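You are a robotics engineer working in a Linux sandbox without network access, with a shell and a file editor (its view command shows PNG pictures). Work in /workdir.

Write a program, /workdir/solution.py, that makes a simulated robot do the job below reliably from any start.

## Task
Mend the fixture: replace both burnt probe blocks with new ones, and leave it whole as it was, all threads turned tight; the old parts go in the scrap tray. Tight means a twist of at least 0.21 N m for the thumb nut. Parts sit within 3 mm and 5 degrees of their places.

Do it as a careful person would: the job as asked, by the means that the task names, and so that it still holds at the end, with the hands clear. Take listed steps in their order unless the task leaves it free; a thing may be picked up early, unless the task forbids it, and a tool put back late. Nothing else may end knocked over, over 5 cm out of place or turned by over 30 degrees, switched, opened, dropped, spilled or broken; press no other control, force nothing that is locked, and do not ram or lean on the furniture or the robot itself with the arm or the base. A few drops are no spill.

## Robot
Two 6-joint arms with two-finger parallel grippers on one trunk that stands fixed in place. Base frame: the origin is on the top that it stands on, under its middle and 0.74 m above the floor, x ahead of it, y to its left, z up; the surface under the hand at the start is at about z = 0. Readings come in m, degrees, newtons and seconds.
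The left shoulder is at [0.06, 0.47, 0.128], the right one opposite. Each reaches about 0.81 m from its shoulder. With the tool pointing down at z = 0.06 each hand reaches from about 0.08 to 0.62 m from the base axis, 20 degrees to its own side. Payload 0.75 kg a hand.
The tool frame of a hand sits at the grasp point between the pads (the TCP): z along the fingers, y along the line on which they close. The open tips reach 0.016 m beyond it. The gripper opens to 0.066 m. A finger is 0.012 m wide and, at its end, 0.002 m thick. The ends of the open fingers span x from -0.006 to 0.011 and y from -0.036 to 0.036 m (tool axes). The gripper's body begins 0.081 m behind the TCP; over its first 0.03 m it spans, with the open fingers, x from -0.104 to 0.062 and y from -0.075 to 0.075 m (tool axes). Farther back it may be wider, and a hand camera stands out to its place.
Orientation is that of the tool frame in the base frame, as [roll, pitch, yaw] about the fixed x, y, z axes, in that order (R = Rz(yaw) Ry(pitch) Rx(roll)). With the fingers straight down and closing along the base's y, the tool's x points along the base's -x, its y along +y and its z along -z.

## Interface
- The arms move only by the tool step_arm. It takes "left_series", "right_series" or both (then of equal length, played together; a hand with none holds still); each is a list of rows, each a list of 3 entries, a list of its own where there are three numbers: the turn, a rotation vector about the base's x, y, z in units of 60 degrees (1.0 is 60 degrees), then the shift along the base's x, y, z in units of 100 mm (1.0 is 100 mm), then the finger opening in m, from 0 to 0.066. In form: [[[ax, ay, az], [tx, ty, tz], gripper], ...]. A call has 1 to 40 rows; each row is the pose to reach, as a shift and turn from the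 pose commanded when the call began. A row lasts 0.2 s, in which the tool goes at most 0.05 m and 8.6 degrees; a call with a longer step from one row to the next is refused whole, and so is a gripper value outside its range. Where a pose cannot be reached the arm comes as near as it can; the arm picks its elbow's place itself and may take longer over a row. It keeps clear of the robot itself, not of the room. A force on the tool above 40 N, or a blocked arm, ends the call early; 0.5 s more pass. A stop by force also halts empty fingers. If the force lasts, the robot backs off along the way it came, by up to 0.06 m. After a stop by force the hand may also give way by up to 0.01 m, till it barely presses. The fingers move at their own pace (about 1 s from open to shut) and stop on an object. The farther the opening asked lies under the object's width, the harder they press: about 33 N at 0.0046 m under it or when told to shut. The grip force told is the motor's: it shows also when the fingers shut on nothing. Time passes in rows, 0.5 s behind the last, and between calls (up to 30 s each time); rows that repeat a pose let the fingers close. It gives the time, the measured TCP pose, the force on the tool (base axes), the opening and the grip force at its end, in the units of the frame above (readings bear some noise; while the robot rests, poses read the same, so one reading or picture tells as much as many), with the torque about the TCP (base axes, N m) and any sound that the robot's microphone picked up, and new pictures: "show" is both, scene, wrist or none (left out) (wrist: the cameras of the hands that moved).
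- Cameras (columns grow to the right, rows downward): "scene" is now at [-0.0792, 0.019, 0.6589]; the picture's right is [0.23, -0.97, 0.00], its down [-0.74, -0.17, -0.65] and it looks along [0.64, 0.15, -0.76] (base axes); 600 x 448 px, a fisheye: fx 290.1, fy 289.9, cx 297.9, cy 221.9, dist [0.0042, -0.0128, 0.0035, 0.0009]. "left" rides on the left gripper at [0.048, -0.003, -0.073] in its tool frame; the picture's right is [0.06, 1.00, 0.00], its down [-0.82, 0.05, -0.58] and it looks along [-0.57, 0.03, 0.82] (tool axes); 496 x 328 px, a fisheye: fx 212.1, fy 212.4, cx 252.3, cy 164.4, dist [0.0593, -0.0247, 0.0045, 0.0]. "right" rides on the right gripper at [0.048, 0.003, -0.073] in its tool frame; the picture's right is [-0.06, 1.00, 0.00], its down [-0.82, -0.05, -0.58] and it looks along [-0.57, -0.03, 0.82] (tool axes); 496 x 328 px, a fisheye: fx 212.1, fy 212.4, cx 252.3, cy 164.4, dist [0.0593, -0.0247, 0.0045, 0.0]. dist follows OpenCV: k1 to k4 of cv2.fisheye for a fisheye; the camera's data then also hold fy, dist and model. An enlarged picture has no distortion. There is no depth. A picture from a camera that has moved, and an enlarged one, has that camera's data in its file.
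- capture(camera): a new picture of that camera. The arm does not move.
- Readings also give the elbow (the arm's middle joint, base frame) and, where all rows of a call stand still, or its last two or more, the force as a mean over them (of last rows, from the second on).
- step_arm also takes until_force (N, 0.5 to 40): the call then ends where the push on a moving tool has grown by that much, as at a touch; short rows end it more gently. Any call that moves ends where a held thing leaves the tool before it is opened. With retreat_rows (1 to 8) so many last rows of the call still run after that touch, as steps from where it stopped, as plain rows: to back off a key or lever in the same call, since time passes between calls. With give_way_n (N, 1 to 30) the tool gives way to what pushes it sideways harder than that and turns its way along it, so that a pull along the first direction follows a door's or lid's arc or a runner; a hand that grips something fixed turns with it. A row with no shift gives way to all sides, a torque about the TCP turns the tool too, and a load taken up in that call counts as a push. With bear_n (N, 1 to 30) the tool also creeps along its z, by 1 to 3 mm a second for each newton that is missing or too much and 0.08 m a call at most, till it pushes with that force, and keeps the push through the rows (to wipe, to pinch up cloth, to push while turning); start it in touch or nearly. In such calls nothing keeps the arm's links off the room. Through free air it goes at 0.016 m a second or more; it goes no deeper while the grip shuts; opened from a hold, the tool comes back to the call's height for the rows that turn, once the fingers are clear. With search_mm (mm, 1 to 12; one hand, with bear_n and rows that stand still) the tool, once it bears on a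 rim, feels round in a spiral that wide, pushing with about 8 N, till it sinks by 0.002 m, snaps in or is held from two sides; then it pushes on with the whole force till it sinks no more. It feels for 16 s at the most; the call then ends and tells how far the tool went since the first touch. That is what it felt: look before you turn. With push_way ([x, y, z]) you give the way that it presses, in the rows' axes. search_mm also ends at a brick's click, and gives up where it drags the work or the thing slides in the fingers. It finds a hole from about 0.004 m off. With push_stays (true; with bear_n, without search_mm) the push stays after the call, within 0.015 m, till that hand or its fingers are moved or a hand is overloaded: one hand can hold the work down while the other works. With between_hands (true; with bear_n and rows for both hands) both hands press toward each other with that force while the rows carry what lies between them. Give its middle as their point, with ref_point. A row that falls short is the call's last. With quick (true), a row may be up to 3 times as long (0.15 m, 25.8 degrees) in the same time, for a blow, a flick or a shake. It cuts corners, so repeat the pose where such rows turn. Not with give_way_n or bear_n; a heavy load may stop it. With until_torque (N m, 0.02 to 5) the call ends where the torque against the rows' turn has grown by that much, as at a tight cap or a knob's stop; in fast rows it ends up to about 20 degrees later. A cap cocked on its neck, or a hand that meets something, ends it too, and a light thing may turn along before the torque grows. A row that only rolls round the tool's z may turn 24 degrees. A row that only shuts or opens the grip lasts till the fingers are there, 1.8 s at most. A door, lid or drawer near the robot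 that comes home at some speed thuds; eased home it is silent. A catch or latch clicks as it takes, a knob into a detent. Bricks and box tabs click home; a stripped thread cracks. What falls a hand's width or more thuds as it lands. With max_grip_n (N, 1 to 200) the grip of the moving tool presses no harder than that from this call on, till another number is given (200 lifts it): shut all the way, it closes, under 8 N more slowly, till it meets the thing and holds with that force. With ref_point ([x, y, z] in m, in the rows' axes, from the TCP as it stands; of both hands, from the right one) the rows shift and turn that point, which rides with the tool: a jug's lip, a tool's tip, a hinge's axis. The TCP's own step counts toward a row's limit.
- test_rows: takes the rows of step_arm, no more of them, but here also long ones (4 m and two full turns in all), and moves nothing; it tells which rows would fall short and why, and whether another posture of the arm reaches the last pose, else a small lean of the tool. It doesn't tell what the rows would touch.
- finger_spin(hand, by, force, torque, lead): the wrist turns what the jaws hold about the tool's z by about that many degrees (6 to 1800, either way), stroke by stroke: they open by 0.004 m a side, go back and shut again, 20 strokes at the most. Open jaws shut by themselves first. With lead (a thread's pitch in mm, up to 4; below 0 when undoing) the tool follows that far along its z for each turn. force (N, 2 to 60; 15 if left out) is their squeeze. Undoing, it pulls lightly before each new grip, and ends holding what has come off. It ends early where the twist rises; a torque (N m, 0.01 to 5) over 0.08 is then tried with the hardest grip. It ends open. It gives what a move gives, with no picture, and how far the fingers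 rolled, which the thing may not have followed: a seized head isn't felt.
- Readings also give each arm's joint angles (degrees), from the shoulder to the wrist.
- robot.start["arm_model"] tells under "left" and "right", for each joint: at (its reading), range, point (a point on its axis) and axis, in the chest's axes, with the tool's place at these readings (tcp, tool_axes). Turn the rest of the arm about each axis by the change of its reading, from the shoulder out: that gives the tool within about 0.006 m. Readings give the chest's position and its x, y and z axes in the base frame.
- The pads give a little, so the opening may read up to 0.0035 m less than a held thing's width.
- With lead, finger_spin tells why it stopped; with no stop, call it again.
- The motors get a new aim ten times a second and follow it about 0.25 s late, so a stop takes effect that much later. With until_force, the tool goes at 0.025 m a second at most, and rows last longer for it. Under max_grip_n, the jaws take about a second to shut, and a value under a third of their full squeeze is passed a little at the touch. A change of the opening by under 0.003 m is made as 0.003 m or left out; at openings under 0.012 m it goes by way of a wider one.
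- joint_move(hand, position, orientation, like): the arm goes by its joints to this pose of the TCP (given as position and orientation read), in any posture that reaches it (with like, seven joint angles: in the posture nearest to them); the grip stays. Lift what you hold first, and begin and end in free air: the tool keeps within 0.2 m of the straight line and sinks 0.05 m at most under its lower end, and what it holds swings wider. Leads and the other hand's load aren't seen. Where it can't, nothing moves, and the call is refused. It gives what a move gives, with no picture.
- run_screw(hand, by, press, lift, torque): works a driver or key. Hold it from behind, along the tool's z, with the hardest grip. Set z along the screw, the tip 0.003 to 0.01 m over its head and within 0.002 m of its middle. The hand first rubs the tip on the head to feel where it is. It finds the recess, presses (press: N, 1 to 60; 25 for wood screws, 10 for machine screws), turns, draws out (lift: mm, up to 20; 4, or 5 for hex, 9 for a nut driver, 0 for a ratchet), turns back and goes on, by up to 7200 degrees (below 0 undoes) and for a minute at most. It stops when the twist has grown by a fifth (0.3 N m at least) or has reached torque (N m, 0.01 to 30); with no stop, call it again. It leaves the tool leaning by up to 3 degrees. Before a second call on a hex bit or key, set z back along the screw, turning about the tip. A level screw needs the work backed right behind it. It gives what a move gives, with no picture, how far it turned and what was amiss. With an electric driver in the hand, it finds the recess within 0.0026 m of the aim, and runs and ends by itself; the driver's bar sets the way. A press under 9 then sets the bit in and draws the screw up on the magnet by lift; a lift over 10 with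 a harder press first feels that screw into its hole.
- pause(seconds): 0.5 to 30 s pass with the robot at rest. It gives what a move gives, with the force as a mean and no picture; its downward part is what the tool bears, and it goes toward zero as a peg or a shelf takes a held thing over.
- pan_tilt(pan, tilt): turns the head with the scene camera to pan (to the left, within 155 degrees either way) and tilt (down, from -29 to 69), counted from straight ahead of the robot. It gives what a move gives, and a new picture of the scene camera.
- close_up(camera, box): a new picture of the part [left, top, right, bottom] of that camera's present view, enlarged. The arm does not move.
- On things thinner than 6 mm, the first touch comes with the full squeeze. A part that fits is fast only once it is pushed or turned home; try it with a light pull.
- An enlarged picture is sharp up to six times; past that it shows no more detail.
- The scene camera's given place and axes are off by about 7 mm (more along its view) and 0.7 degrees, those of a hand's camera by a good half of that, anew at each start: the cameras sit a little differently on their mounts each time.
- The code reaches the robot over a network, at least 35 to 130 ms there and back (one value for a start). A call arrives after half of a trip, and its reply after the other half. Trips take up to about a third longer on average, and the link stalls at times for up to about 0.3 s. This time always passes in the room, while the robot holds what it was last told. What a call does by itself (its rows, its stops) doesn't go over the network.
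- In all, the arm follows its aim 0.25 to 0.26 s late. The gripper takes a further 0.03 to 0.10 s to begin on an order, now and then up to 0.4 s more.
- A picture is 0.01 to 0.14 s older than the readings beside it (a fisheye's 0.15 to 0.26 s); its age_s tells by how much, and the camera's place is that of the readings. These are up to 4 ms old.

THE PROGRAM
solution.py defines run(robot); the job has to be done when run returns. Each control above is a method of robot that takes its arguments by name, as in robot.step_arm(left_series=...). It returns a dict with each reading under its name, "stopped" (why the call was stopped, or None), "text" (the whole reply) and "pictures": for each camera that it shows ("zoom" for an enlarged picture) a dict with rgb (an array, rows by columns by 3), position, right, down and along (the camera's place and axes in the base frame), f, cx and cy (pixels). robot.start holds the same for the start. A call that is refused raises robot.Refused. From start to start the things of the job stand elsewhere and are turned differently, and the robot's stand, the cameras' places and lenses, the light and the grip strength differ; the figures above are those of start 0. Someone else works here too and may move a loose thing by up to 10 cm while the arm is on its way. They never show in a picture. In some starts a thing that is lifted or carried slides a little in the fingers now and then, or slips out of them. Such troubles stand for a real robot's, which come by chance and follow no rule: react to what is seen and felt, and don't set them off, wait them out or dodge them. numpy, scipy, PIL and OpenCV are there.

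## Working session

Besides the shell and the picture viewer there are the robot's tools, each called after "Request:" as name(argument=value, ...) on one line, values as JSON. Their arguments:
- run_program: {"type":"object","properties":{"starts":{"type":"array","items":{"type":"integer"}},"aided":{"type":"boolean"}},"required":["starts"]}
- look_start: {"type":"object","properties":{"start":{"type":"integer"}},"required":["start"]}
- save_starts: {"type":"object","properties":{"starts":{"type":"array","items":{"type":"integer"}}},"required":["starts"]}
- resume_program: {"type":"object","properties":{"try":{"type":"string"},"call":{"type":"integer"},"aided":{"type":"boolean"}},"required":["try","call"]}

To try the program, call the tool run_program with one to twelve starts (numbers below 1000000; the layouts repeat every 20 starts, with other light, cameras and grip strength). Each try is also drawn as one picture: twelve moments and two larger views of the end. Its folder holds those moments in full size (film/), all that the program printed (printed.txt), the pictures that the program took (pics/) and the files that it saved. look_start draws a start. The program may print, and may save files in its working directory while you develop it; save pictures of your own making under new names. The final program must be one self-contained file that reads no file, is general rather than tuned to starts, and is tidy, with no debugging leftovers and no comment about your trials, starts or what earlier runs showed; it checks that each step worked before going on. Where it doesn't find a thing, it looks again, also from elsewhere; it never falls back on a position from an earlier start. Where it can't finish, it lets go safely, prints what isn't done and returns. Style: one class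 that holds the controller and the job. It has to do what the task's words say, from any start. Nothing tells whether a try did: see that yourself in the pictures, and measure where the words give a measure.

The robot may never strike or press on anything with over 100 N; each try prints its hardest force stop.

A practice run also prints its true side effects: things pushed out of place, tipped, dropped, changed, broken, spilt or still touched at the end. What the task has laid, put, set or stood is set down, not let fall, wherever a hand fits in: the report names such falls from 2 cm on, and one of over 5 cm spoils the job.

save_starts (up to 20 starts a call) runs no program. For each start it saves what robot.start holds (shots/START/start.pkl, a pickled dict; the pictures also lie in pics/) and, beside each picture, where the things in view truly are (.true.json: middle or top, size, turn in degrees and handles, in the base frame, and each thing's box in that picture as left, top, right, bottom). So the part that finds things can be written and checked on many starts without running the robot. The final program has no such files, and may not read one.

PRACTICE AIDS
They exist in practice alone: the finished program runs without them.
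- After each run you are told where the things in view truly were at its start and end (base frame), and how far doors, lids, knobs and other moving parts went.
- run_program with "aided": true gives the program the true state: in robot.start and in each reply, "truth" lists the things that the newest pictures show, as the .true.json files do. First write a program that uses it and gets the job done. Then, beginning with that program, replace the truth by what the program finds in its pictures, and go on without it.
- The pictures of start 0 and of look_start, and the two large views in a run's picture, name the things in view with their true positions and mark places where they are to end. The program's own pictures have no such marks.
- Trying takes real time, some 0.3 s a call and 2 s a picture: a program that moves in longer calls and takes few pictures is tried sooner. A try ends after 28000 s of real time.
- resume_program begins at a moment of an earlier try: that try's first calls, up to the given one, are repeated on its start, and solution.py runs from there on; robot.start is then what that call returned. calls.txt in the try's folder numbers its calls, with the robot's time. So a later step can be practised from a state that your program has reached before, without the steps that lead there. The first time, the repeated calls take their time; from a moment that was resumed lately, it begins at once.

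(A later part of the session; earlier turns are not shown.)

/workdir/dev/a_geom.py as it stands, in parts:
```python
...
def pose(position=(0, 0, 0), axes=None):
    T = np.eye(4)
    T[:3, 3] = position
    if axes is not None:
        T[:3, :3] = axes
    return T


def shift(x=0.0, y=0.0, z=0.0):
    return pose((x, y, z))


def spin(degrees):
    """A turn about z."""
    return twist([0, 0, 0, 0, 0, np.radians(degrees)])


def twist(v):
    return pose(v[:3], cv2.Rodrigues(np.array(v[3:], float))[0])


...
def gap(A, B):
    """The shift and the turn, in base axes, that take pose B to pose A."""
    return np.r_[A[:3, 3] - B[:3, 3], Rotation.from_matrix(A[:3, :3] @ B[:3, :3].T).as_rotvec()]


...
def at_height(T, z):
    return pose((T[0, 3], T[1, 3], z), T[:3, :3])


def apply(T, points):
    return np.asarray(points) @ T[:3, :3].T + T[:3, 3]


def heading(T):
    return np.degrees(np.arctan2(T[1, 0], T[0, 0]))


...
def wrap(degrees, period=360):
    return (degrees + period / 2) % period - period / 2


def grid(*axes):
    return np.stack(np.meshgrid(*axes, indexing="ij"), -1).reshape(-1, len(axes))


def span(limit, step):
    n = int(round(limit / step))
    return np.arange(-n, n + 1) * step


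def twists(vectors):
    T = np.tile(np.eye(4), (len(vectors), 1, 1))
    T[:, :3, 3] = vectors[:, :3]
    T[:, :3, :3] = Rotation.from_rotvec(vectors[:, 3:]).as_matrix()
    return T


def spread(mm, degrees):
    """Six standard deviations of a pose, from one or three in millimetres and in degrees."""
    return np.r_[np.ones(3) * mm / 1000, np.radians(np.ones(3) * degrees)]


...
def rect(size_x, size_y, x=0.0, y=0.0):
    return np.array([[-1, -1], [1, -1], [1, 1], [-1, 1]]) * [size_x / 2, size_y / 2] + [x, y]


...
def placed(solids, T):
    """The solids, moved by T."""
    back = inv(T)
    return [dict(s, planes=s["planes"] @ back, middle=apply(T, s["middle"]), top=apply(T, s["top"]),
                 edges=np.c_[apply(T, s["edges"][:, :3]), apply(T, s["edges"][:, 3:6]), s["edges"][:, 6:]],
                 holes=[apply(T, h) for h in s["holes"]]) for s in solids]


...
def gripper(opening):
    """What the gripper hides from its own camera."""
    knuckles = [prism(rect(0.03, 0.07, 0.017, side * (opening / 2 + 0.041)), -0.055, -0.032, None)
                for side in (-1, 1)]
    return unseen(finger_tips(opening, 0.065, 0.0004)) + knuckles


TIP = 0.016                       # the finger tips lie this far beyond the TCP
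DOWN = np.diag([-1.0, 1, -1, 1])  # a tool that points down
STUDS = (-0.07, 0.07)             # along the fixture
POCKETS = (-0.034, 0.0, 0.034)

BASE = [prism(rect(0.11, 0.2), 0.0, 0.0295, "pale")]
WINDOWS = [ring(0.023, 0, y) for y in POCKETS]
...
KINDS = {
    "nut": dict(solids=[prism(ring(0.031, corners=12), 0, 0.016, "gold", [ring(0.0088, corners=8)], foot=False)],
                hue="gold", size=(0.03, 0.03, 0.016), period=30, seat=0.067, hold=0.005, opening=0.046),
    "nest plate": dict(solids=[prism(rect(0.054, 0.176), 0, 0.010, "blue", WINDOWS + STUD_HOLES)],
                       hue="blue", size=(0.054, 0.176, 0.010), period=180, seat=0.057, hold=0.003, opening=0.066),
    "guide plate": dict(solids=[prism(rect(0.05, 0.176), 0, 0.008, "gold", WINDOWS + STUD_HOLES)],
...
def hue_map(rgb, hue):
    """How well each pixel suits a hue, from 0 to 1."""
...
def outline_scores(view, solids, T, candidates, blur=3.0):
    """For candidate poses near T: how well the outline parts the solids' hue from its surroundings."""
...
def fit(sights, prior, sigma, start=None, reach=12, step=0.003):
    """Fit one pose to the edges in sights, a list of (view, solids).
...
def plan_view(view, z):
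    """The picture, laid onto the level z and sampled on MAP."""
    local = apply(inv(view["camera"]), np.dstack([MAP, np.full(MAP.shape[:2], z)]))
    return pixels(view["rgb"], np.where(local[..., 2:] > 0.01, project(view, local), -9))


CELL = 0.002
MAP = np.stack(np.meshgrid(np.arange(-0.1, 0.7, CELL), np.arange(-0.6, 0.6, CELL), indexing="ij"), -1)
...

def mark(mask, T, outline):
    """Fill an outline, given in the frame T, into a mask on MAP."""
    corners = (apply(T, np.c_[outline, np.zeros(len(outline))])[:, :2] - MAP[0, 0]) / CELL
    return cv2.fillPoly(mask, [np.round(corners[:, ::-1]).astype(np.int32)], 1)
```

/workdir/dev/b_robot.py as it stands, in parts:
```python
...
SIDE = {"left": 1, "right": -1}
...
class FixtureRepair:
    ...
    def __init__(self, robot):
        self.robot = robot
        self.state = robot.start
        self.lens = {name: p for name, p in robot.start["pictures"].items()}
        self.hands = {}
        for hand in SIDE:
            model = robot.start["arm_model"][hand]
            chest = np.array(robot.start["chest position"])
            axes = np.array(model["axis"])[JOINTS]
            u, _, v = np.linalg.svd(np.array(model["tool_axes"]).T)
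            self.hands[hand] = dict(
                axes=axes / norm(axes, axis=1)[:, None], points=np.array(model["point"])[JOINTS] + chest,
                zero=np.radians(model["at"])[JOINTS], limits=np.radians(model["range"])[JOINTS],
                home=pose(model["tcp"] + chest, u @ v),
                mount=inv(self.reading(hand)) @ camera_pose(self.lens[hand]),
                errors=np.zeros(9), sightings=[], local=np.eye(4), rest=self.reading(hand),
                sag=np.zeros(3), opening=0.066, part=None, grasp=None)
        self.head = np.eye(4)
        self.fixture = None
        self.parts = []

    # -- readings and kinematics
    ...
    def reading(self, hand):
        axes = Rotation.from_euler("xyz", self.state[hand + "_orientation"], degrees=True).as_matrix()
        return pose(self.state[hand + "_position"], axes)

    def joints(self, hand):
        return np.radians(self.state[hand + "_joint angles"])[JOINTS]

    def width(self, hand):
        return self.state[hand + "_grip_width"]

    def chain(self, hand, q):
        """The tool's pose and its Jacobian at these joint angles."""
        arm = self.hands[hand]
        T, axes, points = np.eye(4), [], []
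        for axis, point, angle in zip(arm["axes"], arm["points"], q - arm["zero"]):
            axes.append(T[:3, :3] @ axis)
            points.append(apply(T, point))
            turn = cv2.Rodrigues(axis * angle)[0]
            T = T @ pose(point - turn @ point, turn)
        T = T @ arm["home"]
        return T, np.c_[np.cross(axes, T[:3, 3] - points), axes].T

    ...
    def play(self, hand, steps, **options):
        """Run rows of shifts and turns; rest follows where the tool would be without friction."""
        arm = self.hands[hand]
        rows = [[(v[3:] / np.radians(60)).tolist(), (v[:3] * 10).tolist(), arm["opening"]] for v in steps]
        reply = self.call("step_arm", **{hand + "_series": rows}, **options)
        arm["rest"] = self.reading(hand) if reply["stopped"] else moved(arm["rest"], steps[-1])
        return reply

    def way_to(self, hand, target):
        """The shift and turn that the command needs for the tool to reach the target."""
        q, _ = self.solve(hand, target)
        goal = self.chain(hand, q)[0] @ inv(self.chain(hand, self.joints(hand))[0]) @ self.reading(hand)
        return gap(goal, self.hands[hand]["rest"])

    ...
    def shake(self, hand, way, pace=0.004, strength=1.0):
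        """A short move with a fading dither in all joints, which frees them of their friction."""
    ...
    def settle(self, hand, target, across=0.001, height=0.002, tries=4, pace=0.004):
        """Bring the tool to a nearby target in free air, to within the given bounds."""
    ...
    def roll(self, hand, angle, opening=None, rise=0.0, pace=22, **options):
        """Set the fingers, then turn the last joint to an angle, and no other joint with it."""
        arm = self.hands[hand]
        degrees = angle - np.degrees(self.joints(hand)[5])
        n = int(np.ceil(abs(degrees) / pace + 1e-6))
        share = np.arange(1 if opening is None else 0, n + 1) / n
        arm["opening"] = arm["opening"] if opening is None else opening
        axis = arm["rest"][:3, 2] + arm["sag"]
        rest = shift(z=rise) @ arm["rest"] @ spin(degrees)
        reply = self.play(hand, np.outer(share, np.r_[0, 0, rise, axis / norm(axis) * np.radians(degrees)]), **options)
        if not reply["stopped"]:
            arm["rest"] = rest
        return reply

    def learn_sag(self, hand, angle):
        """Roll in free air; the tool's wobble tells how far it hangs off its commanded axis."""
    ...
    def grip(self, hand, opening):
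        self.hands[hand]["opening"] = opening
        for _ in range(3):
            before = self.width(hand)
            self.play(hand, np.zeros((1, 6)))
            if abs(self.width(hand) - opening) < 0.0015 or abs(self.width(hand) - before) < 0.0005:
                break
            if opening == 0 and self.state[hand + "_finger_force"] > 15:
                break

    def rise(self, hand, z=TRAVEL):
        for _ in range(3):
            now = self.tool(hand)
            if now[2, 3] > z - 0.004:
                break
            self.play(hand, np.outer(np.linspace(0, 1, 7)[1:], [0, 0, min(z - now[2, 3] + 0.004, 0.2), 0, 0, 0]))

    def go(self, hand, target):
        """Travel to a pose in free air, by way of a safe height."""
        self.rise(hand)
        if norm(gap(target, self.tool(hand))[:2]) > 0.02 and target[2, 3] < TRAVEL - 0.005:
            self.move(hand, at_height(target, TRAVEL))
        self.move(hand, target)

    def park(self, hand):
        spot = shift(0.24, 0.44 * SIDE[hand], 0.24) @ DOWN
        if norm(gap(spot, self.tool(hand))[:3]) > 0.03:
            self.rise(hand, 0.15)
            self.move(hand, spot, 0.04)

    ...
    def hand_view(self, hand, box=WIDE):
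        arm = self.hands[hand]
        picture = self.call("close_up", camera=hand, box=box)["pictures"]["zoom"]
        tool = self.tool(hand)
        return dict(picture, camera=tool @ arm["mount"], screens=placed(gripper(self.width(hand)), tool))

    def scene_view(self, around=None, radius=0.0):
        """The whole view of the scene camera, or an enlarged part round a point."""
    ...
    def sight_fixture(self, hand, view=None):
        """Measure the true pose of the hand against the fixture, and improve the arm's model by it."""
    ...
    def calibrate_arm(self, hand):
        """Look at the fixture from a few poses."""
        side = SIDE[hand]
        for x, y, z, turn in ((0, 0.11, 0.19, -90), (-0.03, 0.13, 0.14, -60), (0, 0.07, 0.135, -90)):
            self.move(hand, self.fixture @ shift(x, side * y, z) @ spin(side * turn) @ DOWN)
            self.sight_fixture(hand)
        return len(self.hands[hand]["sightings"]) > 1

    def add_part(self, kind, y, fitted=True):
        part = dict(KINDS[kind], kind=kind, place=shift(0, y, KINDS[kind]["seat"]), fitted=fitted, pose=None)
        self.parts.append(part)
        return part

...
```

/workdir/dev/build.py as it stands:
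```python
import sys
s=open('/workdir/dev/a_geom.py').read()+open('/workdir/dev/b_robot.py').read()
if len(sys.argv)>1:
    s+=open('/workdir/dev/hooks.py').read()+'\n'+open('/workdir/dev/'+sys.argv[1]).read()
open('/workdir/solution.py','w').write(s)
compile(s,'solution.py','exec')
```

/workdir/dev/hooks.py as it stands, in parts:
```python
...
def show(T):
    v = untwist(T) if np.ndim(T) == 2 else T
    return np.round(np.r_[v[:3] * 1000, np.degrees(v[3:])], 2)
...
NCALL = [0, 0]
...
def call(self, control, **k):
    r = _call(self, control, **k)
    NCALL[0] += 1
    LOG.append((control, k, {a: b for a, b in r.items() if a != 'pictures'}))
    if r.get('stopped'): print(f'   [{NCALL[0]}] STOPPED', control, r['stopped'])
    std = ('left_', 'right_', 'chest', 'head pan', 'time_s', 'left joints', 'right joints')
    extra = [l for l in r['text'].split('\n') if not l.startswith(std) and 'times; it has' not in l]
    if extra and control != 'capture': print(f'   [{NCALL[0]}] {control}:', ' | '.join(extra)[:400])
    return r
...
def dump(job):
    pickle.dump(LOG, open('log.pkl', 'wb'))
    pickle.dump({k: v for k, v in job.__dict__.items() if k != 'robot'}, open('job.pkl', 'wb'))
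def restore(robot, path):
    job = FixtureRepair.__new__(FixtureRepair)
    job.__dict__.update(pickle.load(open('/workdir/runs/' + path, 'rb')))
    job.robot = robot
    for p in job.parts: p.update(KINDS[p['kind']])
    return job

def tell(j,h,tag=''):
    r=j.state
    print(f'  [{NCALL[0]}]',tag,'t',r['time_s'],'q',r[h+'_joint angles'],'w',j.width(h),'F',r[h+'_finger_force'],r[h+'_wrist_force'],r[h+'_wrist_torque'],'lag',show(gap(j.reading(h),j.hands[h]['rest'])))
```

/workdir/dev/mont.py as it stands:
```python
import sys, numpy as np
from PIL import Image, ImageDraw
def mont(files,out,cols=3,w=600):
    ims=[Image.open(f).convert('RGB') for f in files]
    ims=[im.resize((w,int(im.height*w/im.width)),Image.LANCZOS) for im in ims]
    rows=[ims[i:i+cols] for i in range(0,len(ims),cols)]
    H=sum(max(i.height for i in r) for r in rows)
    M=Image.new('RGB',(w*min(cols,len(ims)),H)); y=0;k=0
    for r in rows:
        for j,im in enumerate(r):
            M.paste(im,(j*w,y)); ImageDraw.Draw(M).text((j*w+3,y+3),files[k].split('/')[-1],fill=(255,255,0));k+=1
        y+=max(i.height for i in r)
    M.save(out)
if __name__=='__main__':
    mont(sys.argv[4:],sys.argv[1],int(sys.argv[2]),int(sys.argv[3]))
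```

```bash
cd /workdir && python3 - <<'E'
import json,glob,numpy as np
for n in range(20):
    f=sorted(glob.glob(f'/workdir/shots/{n}/pics/*scene*.true.json'))[0]
    t=json.load(open(f))['things']
    out=[]
    for o in t:
        if o['name'] in('leaflet','nest plate') or (o['name']=='probe block' and o['centre'][2]<.03):
            m=o['centre']; out.append(f"{o['name'][:5]} {m[0]:.3f},{m[1]:.3f} r={np.hypot(m[0]-.06,m[1]+.47):.2f} {o['yaw']:.0f}")
    print(n,' | '.join(out))
E
python3 dev/mont.py /tmp/m.jpg 1 900 runs/007_start17/pics/014_scene.png
```

```text
0 probe 0.242,-0.368 r=0.21 -62 | probe 0.271,-0.420 r=0.22 -62 | nest  0.175,-0.100 r=0.39 -90
1 probe 0.339,-0.281 r=0.34 -108 | probe 0.320,-0.338 r=0.29 -108 | nest  0.275,-0.050 r=0.47 -90 | leafl 0.606,-0.040 r=0.69 -90
2 probe 0.301,-0.314 r=0.29 -97 | probe 0.294,-0.374 r=0.25 -97 | nest  0.325,-0.100 r=0.46 -90 | leafl 0.592,-0.185 r=0.60 -89
3 probe 0.219,-0.233 r=0.29 -122 | probe 0.187,-0.284 r=0.23 -122 | nest  0.225,0.000 r=0.50 -90 | leafl 0.515,-0.091 r=0.59 -100
4 probe 0.386,-0.211 r=0.42 -93 | probe 0.383,-0.271 r=0.38 -93 | nest  0.325,0.000 r=0.54 -90 | leafl 0.610,-0.016 r=0.71 -81
5 probe 0.229,-0.280 r=0.25 -76 | probe 0.243,-0.339 r=0.23 -76 | nest  0.175,-0.050 r=0.44 -90 | leafl 0.496,-0.129 r=0.55 -89
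6 probe 0.310,-0.333 r=0.29 -64 | probe 0.336,-0.387 r=0.29 -64 | nest  0.225,-0.100 r=0.41 -90
7 probe 0.273,-0.329 r=0.26 -107 | probe 0.255,-0.386 r=0.21 -107 | nest  0.175,-0.050 r=0.44 -90 | leafl 0.504,-0.102 r=0.58 -87
8 probe 0.184,-0.281 r=0.23 -126 | probe 0.149,-0.330 r=0.17 -126 | nest  0.225,-0.050 r=0.45 -90 | leafl 0.504,-0.163 r=0.54 -98
9 probe 0.078,-0.185 r=0.29 -91 | probe 0.077,-0.245 r=0.23 -91 | nest  0.125,0.050 r=0.52 -90 | leafl 0.431,0.138 r=0.71 -80
10 probe 0.169,-0.248 r=0.25 -103 | probe 0.156,-0.306 r=0.19 -103 | nest  0.125,0.050 r=0.52 -90 | leafl 0.427,-0.004 r=0.59 -80
11 probe 0.156,-0.232 r=0.26 -61 | probe 0.185,-0.284 r=0.22 -61 | nest  0.225,0.000 r=0.50 -90 | leafl 0.498,-0.006 r=0.64 -91
12 probe 0.334,-0.257 r=0.35 -128 | probe 0.297,-0.305 r=0.29 -128 | nest  0.275,-0.050 r=0.47 -90 | leafl 0.577,-0.111 r=0.63 -101
13 probe 0.148,-0.209 r=0.28 -117 | probe 0.121,-0.262 r=0.22 -117 | nest  0.175,0.050 r=0.53 -90 | leafl 0.493,0.137 r=0.75 -92
14 probe 0.315,-0.281 r=0.32 -70 | probe 0.335,-0.338 r=0.31 -70 | nest  0.325,-0.100 r=0.46 -90 | leafl 0.594,-0.088 r=0.66 -95
15 probe 0.221,-0.336 r=0.21 -85 | probe 0.227,-0.396 r=0.18 -85 | nest  0.275,-0.050 r=0.47 -90
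16 probe 0.303,-0.217 r=0.35 -60 | probe 0.333,-0.269 r=0.34 -60 | nest  0.325,0.000 r=0.54 -90 | leafl 0.648,0.053 r=0.79 -92
17 probe 0.194,-0.250 r=0.26 -117 | probe 0.167,-0.303 r=0.20 -117 | nest  0.225,0.000 r=0.50 -90 | leafl 0.515,0.081 r=0.71 -92
18 probe 0.266,-0.344 r=0.24 -78 | probe 0.279,-0.403 r=0.23 -78 | nest  0.325,-0.100 r=0.46 -90 | leafl 0.641,-0.119 r=0.68 -87
19 probe 0.252,-0.356 r=0.22 -68 | probe 0.274,-0.412 r=0.22 -68 | nest  0.275,-0.100 r=0.43 -90 | leafl 0.529,-0.163 r=0.56 -88
```

View /tmp/m.jpg

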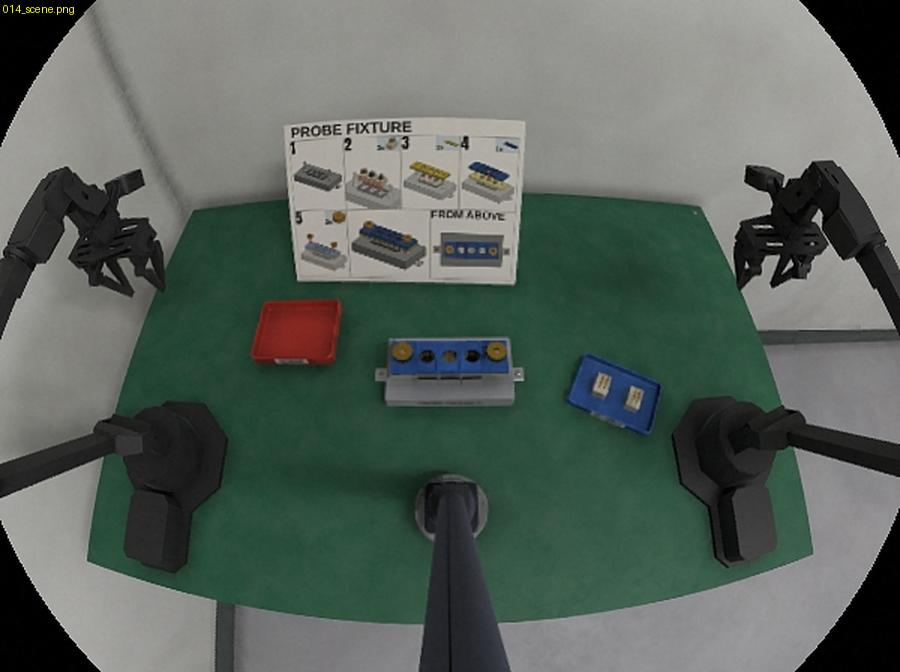

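```bash
cd /workdir && python3 - <<'E'
s=open('/workdir/dev/b_robot.py').read()
s=s[:s.index('    def add_part(')]
s=s.replace('''        return dict(picture, camera=tool @ arm["mount"], screens=placed(gripper(self.width(hand)), tool))''',
'''        return dict(picture, camera=tool @ arm["mount"], screens=placed(gripper(self.width(hand)), tool))''')
s=s.replace('''        self.fixture = None
''','''        self.fixture = None
        self.mat = self.tall = None
''')
open('/workdir/dev/b_robot.py','w').write(s)
b=open('/workdir/dev/build.py').read()
b=b.replace("+open('/workdir/dev/b_robot.py').read()","+open('/workdir/dev/b_robot.py').read()+open('/workdir/dev/c_job.py').read()")
open('/workdir/dev/build.py','w').write(b)
E
cat > dev/c_job.py <<'E'
    def survey(self):
        """Map the bare mat, and what is too tall for a hand to pass over."""
        for hand in SIDE:
            self.park(hand)
        view = self.scene_view()
        plan = plan_view(view, 0)
        self.mat = cv2.medianBlur((hue_map(plan, "green") > 0.4).astype(np.uint8), 5)
        low = cv2.medianBlur((np.maximum(hue_map(plan, "red"), hue_map(plan, "blue")) > 0.5).astype(np.uint8), 3)
        mark(low, self.fixture, rect(0.15, 0.25, 0.02))
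        other = 1 - (self.mat | cv2.dilate(low, disc(0.02)))
        self.tall = cv2.morphologyEx(other, cv2.MORPH_OPEN, disc(0.035))
        return view

    def free_spot(self, part, hands):
        """A pose on the bare mat, near the fixture, where these hands can handle the part."""
        taken = 1 - self.mat
        mark(taken, self.fixture, rect(0.13, 0.25))
        for other in self.parts:
            if other is not part and other["pose"] is not None:
                mark(taken, other["pose"], rect(other["size"][0] + 0.01, other["size"][1] + 0.01))
        room = cv2.distanceTransform(1 - taken, cv2.DIST_L2, 5) * CELL
        headroom = cv2.distanceTransform(1 - self.tall, cv2.DIST_L2, 5) * CELL
        radii = [norm(MAP - self.hands[hand]["points"][0, :2], axis=2) for hand in hands]
        far, near = np.max(radii, 0), np.min(radii, 0)
        half = int(max(part["size"][1] / 2 - 0.023, 0) / CELL)
        room = cv2.erode(room, np.ones((1, 2 * half + 1), np.uint8))
        cost = (norm(MAP - self.fixture[:2, 3], axis=2) + 6 * np.maximum(0.06 - room, 0)
                + 4 * np.maximum(0.14 - headroom, 0) + 3 * np.maximum(far - 0.5, 0) + 3 * np.maximum(0.27 - near, 0))
        cost[(room < 0.042) | (headroom < 0.1) | (far > 0.57) | (near < 0.2)] = np.inf
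        best = np.unravel_index(cost.argmin(), cost.shape)
        return shift(*MAP[best]) if np.isfinite(cost[best]) else None

    # -- parts

    def add_part(self, kind, y, fitted=True):
        part = dict(KINDS[kind], kind=kind, place=shift(0, y, KINDS[kind]["seat"]), fitted=fitted, pose=None)
        self.parts.append(part)
        return part

    def grasp_pose(self, hand, part, T, tilt=0.0):
        """The tool's pose for gripping a part at T, with the camera looking toward the other arm."""
        turn = -90 * SIDE[hand] + wrap(heading(T) + 90 + 90 * SIDE[hand], part["period"])
        tips = pose(apply(T, (0, 0, part["hold"]))) @ spin(turn) @ twist([0, 0, 0, 0, -np.radians(tilt), 0])
        return tips @ shift(0 if part["kind"] == "nut" else 0.0037, 0, TIP) @ DOWN

    def holds(self, hand, part):
        return -0.006 < self.width(hand) - part["size"][0] < 0.003 and self.state[hand + "_finger_force"] > 8

    def sight_held(self, hand, view=None):
        """Measure how the held part sits in the fingers."""
        arm = self.hands[hand]
        view = view or self.hand_view(hand)
        tool = view["camera"] @ inv(arm["mount"])
        solids, prior = arm["part"]["solids"], tool @ arm["grasp"]
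        T, share, _ = fit([(view, solids)], prior, spread([0.6, 3, 2], [4, 0.7, 2]), step=0.002)
        if share < 0.6:
            pivot = tool @ shift(0.0037, 0, TIP)
            slides = twists(grid(span(0.012, 0.002), [0], span(0.009, 0.003), [0], np.radians(span(24, 4)), [0]))
            candidates = pivot @ slides @ inv(pivot) @ prior
            best = candidates[outline_scores(view, solids, prior, candidates).argmax()]
            T, share, _ = fit([(view, solids)], best, spread([0.6, 3, 2], [4, 0.7, 2]), step=0.002)
        if share >= 0.6:
            arm["grasp"] = inv(tool) @ T
        return share >= 0.6

    def lower(self, hand, target, beyond=0.004, steps=4):
        """Go down till what is held rests; gives how far the tool stayed above the target."""
        arm = self.hands[hand]
        way = self.way_to(hand, shift(z=-beyond) @ target)
        for _ in range(steps):
            if not self.shake(hand, way, 0.002) or gap(self.reading(hand), arm["rest"])[2] > 0.0025:
                break
            way = np.r_[0, 0, -0.004, 0, 0, 0]
        return gap(self.tool(hand), target)[2]

    def let_go(self, hand):
        arm = self.hands[hand]
        self.play(hand, [np.r_[0, 0, gap(self.reading(hand), arm["rest"])[2], 0, 0, 0]])
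        self.grip(hand, arm["part"]["opening"])
        arm["part"] = None

    def set_down(self, hand, T):
        """Stand the held part at T."""
        arm = self.hands[hand]
        part = arm["part"]
        self.go(hand, shift(z=0.04) @ T @ inv(arm["grasp"]))
        self.sight_held(hand)
        target = T @ inv(arm["grasp"])
        self.settle(hand, shift(z=0.008) @ target, 0.003, 0.003, pace=0.008)
        print("   rest", self.lower(hand, target))
        part["pose"] = at_height(self.tool(hand) @ arm["grasp"], T[2, 3])
        self.let_go(hand)
        self.rise(hand)

    def reach_seat(self, hand, part, tilt=0.0):
        """Bring the open fingers round a part that is on the fixture."""
        arm = self.hands[hand]
        G = self.grasp_pose(hand, part, self.fixture @ part["place"], tilt)
        arm["opening"] = part["opening"]
        self.go(hand, at_height(G, 0.115))
        self.sight_fixture(hand)
        self.settle(hand, shift(z=part["size"][2] - part["hold"] + 0.006) @ G, pace=0.008)
        self.sight_fixture(hand)
        return self.settle(hand, G, 0.0007, 0.0012)

    def clasp(self, hand, part, T):
        """Shut the fingers on the part at T."""
        arm = self.hands[hand]
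        self.grip(hand, 0.0)
        if not self.holds(hand, part):
            self.grip(hand, part["opening"])
            return False
        grasp = inv(self.tool(hand)) @ T
        grasp = grasp @ spin(wrap(heading(grasp @ DOWN), part["period"]) if False else 0)
        grasp[1, 3] = 0
        arm.update(part=part, grasp=grasp)
        part.update(fitted=False, pose=None)
        return True

    def take_off(self, hand, part, tilt=0.0):
        """Lift a plate or a block off the fixture."""
        if not (self.reach_seat(hand, part, tilt) and self.clasp(hand, part, self.fixture @ part["place"])):
            return False
        self.shake(hand, np.r_[0, 0, 0.087 - part["seat"], 0, 0, 0])
        self.rise(hand)
        return self.holds(hand, part)

    def unscrew(self, hand, nut):
        arm = self.hands[hand]
        low, high = -168, 162
        self.reach_seat(hand, nut)
        G = self.grasp_pose(hand, nut, self.fixture @ nut["place"])
        self.learn_sag(hand, high)
        self.settle(hand, pose(G[:3, 3]) @ spin(heading(self.tool(hand) @ DOWN)) @ DOWN, 0.0007, 0.0012)
        risen = 0.0
        for stroke in range(30):
            self.roll(hand, high, nut["opening"], np.clip(G[2, 3] + risen - self.tool(hand)[2, 3], -0.001, 0.001))
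            self.roll(hand, low, 0.0, PITCH * (high - low) / 360)
            tell(self, hand, "undo")
            risen += PITCH * (high - low) / 360
            if risen > 0.005:
                z = self.tool(hand)[2, 3]
                self.shake(hand, np.r_[0, 0, 0.007, 0, 0, 0])
                print("   pull", risen, self.tool(hand)[2, 3] - z, self.tool(hand)[2, 3] - G[2, 3])
                if self.tool(hand)[2, 3] - z > 0.004:
                    arm.update(part=nut, grasp=inv(at_height(G, z)) @ shift(z=risen) @ self.fixture @ nut["place"])
                    nut["fitted"] = False
                    self.rise(hand)
                    return True
                self.play(hand, [np.r_[0, 0, -0.007, 0, 0, 0]])
        return False
E
python3 - <<'E'
s=open('/workdir/dev/a_geom.py').read()
s=s.replace('''POCKETS = (-0.034, 0.0, 0.034)
''','''POCKETS = (-0.034, 0.0, 0.034)
PITCH = 0.00125
''')
s=s.replace('''def mark(mask''','''def disc(radius):
    return cv2.getStructuringElement(cv2.MORPH_ELLIPSE, (2 * int(radius / CELL) + 1,) * 2)


def mark(mask''')
open('/workdir/dev/a_geom.py','w').write(s)
s=open('/workdir/dev/b_robot.py').read()
s=s.replace('''        self.play(hand, np.zeros((1, 6)))''','''        self.play(hand, np.zeros((1, 6)))''')
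s=s.replace('''        arm = self.hands[hand]
        rows = [[''','''        arm, steps = self.hands[hand], np.array(steps)
        rows = [[''')
open('/workdir/dev/b_robot.py','w').write(s)
E
cat > dev/x4.py <<'E'
def savemap(j,name,spots=()):
    im=np.dstack([j.tall*200,j.mat*120,j.mat*0]).astype(np.uint8)
    for p in j.parts:
        if p['pose'] is not None: im[mark(np.zeros_like(j.mat),p['pose'],rect(*p['size'][:2]))>0]=255
    cv2.imwrite(name,im[::-1,::-1,::-1])
def run(robot):
    j=restore(robot,'009_start17/job.pkl'); j.state=robot.start; h='right'; arm=j.hands[h]
    try:
        n1,n2,nest,guide=j.parts
        for n,y in zip((n1,n2),STUDS): n['place']=shift(0,y,.067)
        n1['fitted']=False; G=j.grasp_pose(h,n1,np.eye(4))
        arm.update(part=n1,grasp=inv(G)@shift(z=.006))
        j.sight_held(h); print('grasp',show(G@arm['grasp']))
        j.survey()
        S=j.free_spot(n1,[h]); print('spot',show(S)); j.set_down(h,S)
        j.park(h); h='left'
        print(j.calibrate_arm(h),np.degrees(j.hands[h]['errors'][:6]))
        print(j.unscrew(h,n2)); j.sight_held(h)
        S=j.free_spot(n2,[h]); print('spot',show(S)); j.set_down(h,S); j.park(h)
        h='right'
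        for p in (nest,guide):
            print(j.take_off(h,p)); j.sight_held(h)
            S=j.free_spot(p,[h]); print('spot',show(S)); j.set_down(h,S); j.hand_view(h)
        savemap(j,'map.png')
        for x,y,z,t in ((0,-.07,.13,90),(0,-.03,.095,90),(-.05,0,.11,0),(0,.03,.1,90)):
            j.go(h,j.fixture@shift(x,y,z)@spin(t)@DOWN); j.sight_fixture(h)
    finally: dump(j)
E
python3 dev/build.py x4.py
```

```text
(no output)
```

Request:
resume_program(try="009_start17", call=83)

```text
start 17: the program crashed; ended at 443 s after 142 calls; force stops 0; side effects: pf nut is still touched; picture: runs/010_start17/film.png
truly, at the start (base frame, m): probe block middle [0.194, -0.25, 0.023], turned -117.0 degrees; probe block middle [0.225, 0.0, 0.049], turned -90.0 degrees; probe block middle [0.167, -0.303, 0.023], turned -117.0 degrees; guide plate middle [0.225, 0.0, 0.053], turned -90.0 degrees; nest plate middle [0.225, 0.0, 0.063], turned -90.0 degrees; thumb nut middle [0.225, 0.07, 0.075], turned -90.0 degrees; thumb nut middle [0.225, -0.07, 0.075], turned -90.0 degrees; burnt probe block middle [0.225, 0.034, 0.049], turned -90.0 degrees; burnt probe block middle [0.225, -0.034, 0.049], turned -90.0 degrees; scrap tray inside top [0.305, 0.27, 0.004], turned -90.0 degrees; leaflet middle [0.515, 0.081, 0.133], turned -92.0 degrees; scrap tray middle [0.305, 0.27, 0.013], turned -90.0 degrees; block tray middle [0.18, -0.277, 0.008], turned -117.0 degrees
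truly, at the end (base frame, m): probe block middle [0.194, -0.25, 0.023], turned -117.0 degrees; probe block middle [0.225, 0.0, 0.049], turned -90.0 degrees; probe block middle [0.167, -0.303, 0.023], turned -117.0 degrees; guide plate middle [0.225, 0.0, 0.053], turned -90.0 degrees; nest plate middle [0.226, 0.0, 0.063], turned -90.0 degrees; thumb nut middle [0.225, 0.07, 0.075], turned -100.0 degrees; thumb nut middle [0.357, -0.095, 0.008], turned 67.0 degrees; burnt probe block middle [0.225, 0.034, 0.049], turned -90.0 degrees; burnt probe block middle [0.225, -0.034, 0.049], turned -90.0 degrees; scrap tray inside top [0.305, 0.27, 0.004], turned -90.0 degrees; scrap tray middle [0.305, 0.27, 0.013], turned -90.0 degrees; leaflet middle [0.515, 0.081, 0.133], turned -92.0 degrees; block tray middle [0.18, -0.277, 0.008], turned -117.0 degrees
5 0.0023326036709775677
   [134] step_arm: left hand out of reach, approached as far as the arm can: row 2 (row 2: joint 6 at its end (1 is at the shoulder); short by 0.001 m and 20.0 degrees)
   [135] step_arm: left hand out of reach, approached as far as the arm can: row 2 (row 2: joint 6 at its end (1 is at the shoulder); short by 0.002 m and 6.0 degrees)
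  [135] undo t 428.9 q [75.8, 15.1, 0.0, 99.4, -21.8, 62.5, -174.5] w 0.0289 F 33.4 [20.0, -2.4, 13.9] [0.06, -0.23, 0.25] lag [ -3.2    1.4  -53.93  16.39 -10.55 -93.76]
   pull 0.03208333333333332 3.852938597043165e-05 0.0025484630947465725
   [138] step_arm: left hand out of reach, approached as far as the arm can: row 2 (row 2: joint 6 at its end (1 is at the shoulder); short by 0.001 m and 20.0 degrees)
   [139] step_arm: left hand out of reach, approached as far as the arm can: row 2 (row 2: joint 6 at its end (1 is at the shoulder); short by 0.002 m and 6.0 degrees)
  [139] undo t 437.9 q [76.2, 14.7, 0.0, 100.1, -22.7, 61.8, -174.8] w 0.0287 F 33.1 [20.7, -0.8, 10.8] [-0.19, -0.21, 0.06] lag [  -3.4     1.8   -55.57   20.61   -9.25 -111.46]
   pull 0.03322916666666665 -1.5082555511206075e-05 0.002865489989883979
Traceback (most recent call last):
  File "solution.py", line 948, in run
    print(j.unscrew(h,n2)); j.sight_held(h)
          ~~~~~~~~~^^^^^^
  File "solution.py", line 853, in unscrew
    self.roll(hand, high, nut["opening"], np.clip(G[2, 3] + risen - self.tool(hand)[2, 3], -0.001, 0.001))
    ~~~~~~~~~^^^^^^^^^^^^^^^^^^^^^^^^^^^^^^^^^^^^^^^^^^^^^^^^^^^^^^^^^^^^^^^^^^^^^^^^^^^^^^^^^^^^^^^^^^^^^
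  File "solution.py", line 556, in roll
    reply = self.play(hand, np.outer(share, np.r_[0, 0, rise, axis / norm(axis) * np.radians(degrees)]), **options)
  File "solution.py", line 493, in play
    reply = self.call("step_arm", **{hand + "_series": rows}, **options)
  File "solution.py", line 899, in call
    r = _call(self, control, **k)
  File "solution.py", line 429, in call
    reply = getattr(self.robot, control)(**arguments)
Refused: row 2 steps farther than a row can; nothing moved
```

```bash
cd /workdir && head -48 runs/010_start17/printed.txt | cut -c1-230
```

```text
   [1] fit#1 sight_held share 0.46 d [ 0.13 -0.4  -1.15 -1.43  0.01 -0.09]
   [1] fit#2 sight_held share 0.26 d [ 0.12 -0.39 -0.43  0.28  0.03  0.2 ]
grasp [0. 0. 6. 0. 0. 0.]
spot [366. -98.   0.   0.   0.   0.]
   [8] fit#3 sight_held share 0.81 d [ 0.06  1.45 -1.05 -2.71  0.02 -0.07]
   [10] t=185.6 settle right n=2 ok=True miss [-0.32 -0.58 -1.89 -0.14  0.22  0.09]
   rest 0.0014607470200848557
   [18] fit#4 sight_fixture share 0.96 d [  5.41  17.26 -10.32   3.1   -2.43  -0.95]
   [20] fit#5 sight_fixture share 0.92 d [ 0.3   0.11  1.55 -0.12  0.14 -0.07]
   [22] fit#6 sight_fixture share 0.92 d [ 0.01  0.33 -0.02 -0.07 -0.22 -0.1 ]
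True [-1.56 -0.07 -0.53  3.4  -1.17 -1.02]
   [24] fit#7 sight_fixture share 0.91 d [-0.38  0.17  0.11 -0.01 -0.01  0.02]
   [26] t=215.2 settle left n=2 ok=True miss [ 0.64 -0.72 -1.28 -0.02 -0.06 -0.08]
   [27] fit#8 sight_fixture share 0.91 d [ 0.32 -0.17  0.11 -0.01  0.03  0.07]
   [29] t=222.9 settle left n=2 ok=True miss [ 0.35  0.04 -0.2   0.01 -0.04  0.11]
   [30] step_arm: left hand out of reach, approached as far as the arm can: row 8 (row 8: joint 6 at its end (1 is at the shoulder); short by 0.001 m and 10.0 degrees)
   [33] t=235.3 settle left n=3 ok=True miss [ 0.28 -0.09 -0.24  0.07  0.09 -0.01]
   [34] step_arm: left hand out of reach, approached as far as the arm can: row 2 (row 2: joint 6 at its end (1 is at the shoulder); short by 0.001 m and 20.0 degrees)
   [35] step_arm: left hand out of reach, approached as far as the arm can: row 2 (row 2: joint 6 at its end (1 is at the shoulder); short by 0.001 m and 7.0 degrees)
  [35] undo t 237.8 q [68.3, 19.7, 0.0, 91.1, -3.7, 71.1, -175.5] w 0.0272 F 33.2 [-0.1, 2.6, 0.3] [-0.08, 0.04, -0.04] lag [ -0.5    0.7   -1.09   0.94   0.71 -16.47]
   [36] step_arm: left hand out of reach, approached as far as the arm can: row 2 (row 2: joint 6 at its end (1 is at the shoulder); short by 0.001 m and 21.0 degrees)
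   [37] step_arm: left hand out of reach, approached as far as the arm can: row 2 (row 2: joint 6 at its end (1 is at the shoulder); short by 0.002 m and 7.0 degrees)
  [37] undo t 240.7 q [68.5, 19.7, 0.0, 91.1, -4.0, 71.0, -175.4] w 0.0272 F 33.8 [-1.1, 4.6, 0.0] [-0.3, 0.08, -0.02] lag [ -0.2    0.3   -3.33   1.63   1.12 -31.54]
   [38] step_arm: left hand out of reach, approached as far as the arm can: row 2 (row 2: joint 6 at its end (1 is at the shoulder); short by 0.001 m and 21.0 degrees)
   [39] step_arm: left hand out of reach, approached as far as the arm can: row 2 (row 2: joint 6 at its end (1 is at the shoulder); short by 0.001 m and 7.0 degrees)
  [39] undo t 243.3 q [68.7, 19.7, 0.0, 91.1, -4.6, 71.0, -175.4] w 0.0272 F 33.5 [1.6, 3.0, -0.1] [-0.41, 0.22, 0.0] lag [ -0.1   -0.5   -5.18   2.66   1.48 -47.2 ]
   [40] step_arm: left hand out of reach, approached as far as the arm can: row 2 (row 2: joint 6 at its end (1 is at the shoulder); short by 0.001 m and 21.0 degrees)
   [41] step_arm: left hand out of reach, approached as far as the arm can: row 2 (row 2: joint 6 at its end (1 is at the shoulder); short by 0.001 m and 7.0 degrees)
  [41] undo t 245.9 q [69.1, 19.7, 0.0, 91.1, -5.3, 71.0, -175.4] w 0.0272 F 32.9 [2.5, 0.0, 0.0] [0.16, -0.04, -0.04] lag [ -0.2   -0.2   -6.73   4.1    1.96 -62.95]
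   [42] step_arm: left hand out of reach, approached as far as the arm can: row 2 (row 2: joint 6 at its end (1 is at the shoulder); short by 0.001 m and 21.0 degrees)
   [43] step_arm: left hand out of reach, approached as far as the arm can: row 2 (row 2: joint 6 at its end (1 is at the shoulder); short by 0.001 m and 7.0 degrees)
  [43] undo t 248.6 q [69.3, 19.7, 0.0, 91.1, -5.8, 70.8, -175.2] w 0.0272 F 33.7 [3.3, -0.2, 0.4] [-0.21, 0.11, 0.01] lag [  0.2   -0.9   -9.07   5.18   2.41 -78.49]
   pull 0.005729166666666667 7.636041973388408e-05 0.00028212420352667633
   [46] step_arm: left hand out of reach, approached as far as the arm can: row 2 (row 2: joint 6 at its end (1 is at the shoulder); short by 0.001 m and 21.0 degrees)
   [47] step_arm: left hand out of reach, approached as far as the arm can: row 2 (row 2: joint 6 at its end (1 is at the shoulder); short by 0.001 m and 7.0 degrees)
  [47] undo t 255.5 q [69.4, 19.7, 0.0, 91.2, -6.0, 70.7, -175.3] w 0.027 F 33.3 [5.7, -4.0, -0.7] [-0.04, 0.33, -0.02] lag [  0.    -0.9  -12.42   6.33   3.39 -94.03]
   pull 0.006875000000000001 2.508577130704015e-05 -0.0009996565066222318
   [50] step_arm: left hand out of reach, approached as far as the arm can: row 2 (row 2: joint 6 at its end (1 is at the shoulder); short by 0.001 m and 21.0 degrees)
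   [51] step_arm: left hand out of reach, approached as far as the arm can: row 2 (row 2: joint 6 at its end (1 is at the shoulder); short by 0.001 m and 7.0 degrees)
  [51] undo t 262.6 q [69.6, 19.8, 0.0, 91.3, -6.5, 70.6, -175.7] w 0.027 F 33.3 [5.5, -4.2, 3.5] [0.02, 0.48, -0.03] lag [   0.     -0.9   -15.06    7.72    4.3  -109.74]
   pull 0.008020833333333335 0.00013149284069620404 -0.0014902007026759284
   [54] step_arm: left hand out of reach, approached as far as the arm can: row 2 (row 2: joint 6 at its end (1 is at the shoulder); short by 0.001 m and 21.0 degrees)
   [55] step_arm: left hand out of reach, approached as far as the arm can: row 2 (row 2: joint 6 at its end (1 is at the shoulder); short by 0.001 m and 7.0 degrees)
  [55] undo t 270.0 q [69.8, 19.8, 0.0, 91.5, -7.0, 70.4, -175.4] w 0.027 F 33.2 [7.2, -5.7, 2.9] [0.16, 0.25, 0.01] lag [   0.     -0.6   -17.41    9.26    5.25 -125.13]
   pull 0.009166666666666668 3.606370887238031e-05 -0.0018833349363026608
   [58] step_arm: left hand out of reach, approached as far as the arm can: row 2 (row 2: joint 6 at its end (1 is at the shoulder); short by 0.001 m and 21.0 degrees)
   [59] step_arm: left hand out of reach, approached as far as the arm can: row 2 (row 2: joint 6 at its end (1 is at the shoulder); short by 0.001 m and 7.0 degrees)
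  [59] undo t 277.0 q [70.0, 19.9, 0.0, 91.4, -7.5, 70.6, -175.2] w 0.0272 F 33.7 [6.2, -4.9, -0.3] [0.18, 0.16, 0.06] lag [   0.     -0.3   -20.15   10.89    6.94 -140.62]
```

```bash
cd /workdir && python3 - <<'E'
s=open('/workdir/dev/b_robot.py').read()
s=s.replace('''    def width(self, hand):''','''    def wrist(self, hand):
        """The last joint's angle, counted about the tool's z."""
        arm = self.hands[hand]
        return np.degrees(self.joints(hand)[5]) * np.sign(arm["axes"][5] @ arm["home"][:3, 2])

    def width(self, hand):''')
s=s.replace("angle - np.degrees(self.joints(hand)[5])","angle - self.wrist(hand)")
open('/workdir/dev/b_robot.py','w').write(s)
h=open('/workdir/dev/hooks.py').read()
h=h.replace('''    NCALL[0] += 1
''','''    NCALL[0] += 1
    self.ncall = NCALL[0]
''')
h=h.replace('''    job.robot = robot
''','''    job.robot = robot
    job.state = robot.start
    NCALL[0] = getattr(job, 'ncall', 0) if base is None else base
''').replace("def restore(robot, path):","def restore(robot, path, base=None):")
h+='''
def checkpoint(j, tag=''):
    os.makedirs('ck', exist_ok=True)
    pickle.dump({k: v for k, v in j.__dict__.items() if k != 'robot'}, open(f'ck/{NCALL[0]}.pkl', 'wb'))
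    print(f'== [{NCALL[0]}] t={j.state["time_s"]} {tag}')
def _ck(name):
    f = getattr(FixtureRepair, name, None)
    if f is None: return
    def g(self, *a, **k):
        r = f(self, *a, **k)
        checkpoint(self, f'{name} {[x["kind"] if isinstance(x, dict) else x for x in a if isinstance(x, (str, dict))]} -> {r if np.ndim(r) == 0 else ""}')
        return r
    setattr(FixtureRepair, name, g)
for _n in ('unscrew', 'set_down', 'take_off', 'calibrate_arm', 'pick_up', 'put_on', 'screw_on', 'reach_seat'): _ck(_n)
'''
open('/workdir/dev/hooks.py','w').write(h)
s=open('/workdir/dev/x4.py').read()
s=s.replace("restore(robot,'009_start17/job.pkl')","restore(robot,'009_start17/job.pkl',83)")
open('/workdir/dev/x4.py','w').write(s)
E
python3 dev/build.py x4.py; python3 dev/mont.py /tmp/m.jpg 3 500 runs/010_start17/fits/001_0.jpg runs/010_start17/fits/002_0.jpg runs/010_start17/fits/003_0.jpg
```

```text
(no output)
```

Request:
resume_program(try="009_start17", call=83)

```text
start 17: the program crashed; ended at 424 s after 105 calls; force stops 0; side effects: none; picture: runs/011_start17/film.png
truly, at the start (base frame, m): probe block middle [0.194, -0.25, 0.023], turned -117.0 degrees; probe block middle [0.225, 0.0, 0.049], turned -90.0 degrees; probe block middle [0.167, -0.303, 0.023], turned -117.0 degrees; guide plate middle [0.225, 0.0, 0.053], turned -90.0 degrees; nest plate middle [0.225, 0.0, 0.063], turned -90.0 degrees; thumb nut middle [0.225, 0.07, 0.075], turned -90.0 degrees; thumb nut middle [0.225, -0.07, 0.075], turned -90.0 degrees; burnt probe block middle [0.225, 0.034, 0.049], turned -90.0 degrees; burnt probe block middle [0.225, -0.034, 0.049], turned -90.0 degrees; scrap tray inside top [0.305, 0.27, 0.004], turned -90.0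 degrees; leaflet middle [0.515, 0.081, 0.133], turned -92.0 degrees; scrap tray middle [0.305, 0.27, 0.013], turned -90.0 degrees; block tray middle [0.18, -0.277, 0.008], turned -117.0 degrees
truly, at the end (base frame, m): probe block middle [0.194, -0.25, 0.023], turned -117.0 degrees; probe block middle [0.225, 0.0, 0.049], turned -90.0 degrees; probe block middle [0.167, -0.303, 0.023], turned -117.0 degrees; guide plate middle [0.225, 0.0, 0.053], turned -90.0 degrees; nest plate middle [0.225, 0.0, 0.063], turned -90.0 degrees; thumb nut middle [0.189, 0.186, 0.008], turned -155.0 degrees; thumb nut middle [0.359, -0.094, 0.008], turned 84.0 degrees; burnt probe block middle [0.225, 0.034, 0.049], turned -90.0 degrees; burnt probe block middle [0.225, -0.034, 0.049], turned -90.0 degrees; scrap tray inside top [0.305, 0.27, 0.004], turned -90.0 degrees; scrap tray middle [0.305, 0.27, 0.013], turned -90.0 degrees; block tray middle [0.18, -0.277, 0.008], turned -117.0 degrees; leaflet middle [0.515, 0.081, 0.133], turned -92.0 degrees
1.92  0.35  0.09  0.03]
   rest 4.4228748465009043e-05
== [150] t=339.8 set_down ['left'] -> None
   [155] fit#11 sight_fixture share 0.97 d [ 0.42  0.66  0.58  0.36  0.1  -0.02]
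   [159] t=364.7 settle right n=4 ok=True miss [ 0.75  0.01  0.45 -0.03 -0.02 -0.13]
   [160] fit#12 sight_fixture share 0.96 d [ 0.06  0.36  0.25  0.08 -0.06 -0.01]
   [161] t=369.1 settle right n=1 ok=True miss [-0.1  -0.57 -0.68 -0.01  0.    0.15]
== [161] t=369.1 reach_seat ['right', 'nest plate'] -> True
   [163] STOPPED step_arm stopped in row 9 (right hand): the held thing left the tool; the commanded pose is now the measured one
   [163] step_arm: stopped in row 9 (right hand): the held thing left the tool; the commanded pose is now the measured one
== [165] t=377.0 take_off ['right', 'nest plate'] -> False
False
   [166] fit#13 sight_held share 0.18 d [-0.11  0.12  0.07 -0.34 -0.03 -0.42]
   [166] fit#14 sight_held share 0.23 d [ 0.02 -0.63 -0.29  0.89  0.01  0.27]
spot [  82. -188.    0.    0.    0.    0.]
   [169] fit#15 sight_held share 0.00 d [ 0.  0.  0. -0.  0. -0.]
   [169] fit#16 sight_held share 0.00 d [ 0.  0.  0. -0. -0.  0.]
   [171] t=389.3 settle right n=2 ok=True miss [ 0.13 -1.63 -1.37 -0.05  0.08 -0.04]
   rest -0.0010151030393795411
== [175] t=398.0 set_down ['right'] -> None
   [179] fit#17 sight_fixture share 0.42 d [ 0.14 -0.53 -0.06 -0.06 -0.08 -0.04]
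   [179] fit#18 sight_fixture share 0.42 d [ 0.15 -0.57 -0.05 -0.06 -0.18 -0.05]
   [183] t=416.5 settle right n=4 ok=True miss [-0.13 -0.69  1.32 -0.11  0.18  0.04]
   [184] fit#19 sight_fixture share 0.38 d [-0.29 -0.06  0.05 -0.08 -0.06  0.05]
   [184] fit#20 sight_fixture share 0.37 d [-0.28 -0.12  0.06 -0.08 -0.11  0.05]
   [185] t=420.7 settle right n=1 ok=True miss [ 0.6   0.07 -0.85  0.24 -0.17 -0.07]
== [185] t=420.7 reach_seat ['right', 'guide plate'] -> True
== [187] t=423.6 take_off ['right', 'guide plate'] -> False
False
Traceback (most recent call last):
  File "solution.py", line 974, in run
    print(j.take_off(h,p)); j.sight_held(h)
                            ~~~~~~~~~~~~^^^
  File "solution.py", line 775, in sight_held
    solids, prior = arm["part"]["solids"], tool @ arm["grasp"]
                    ~~~~~~~~~~~^^^^^^^^^^
TypeError: 'NoneType' object is not subscriptable
```

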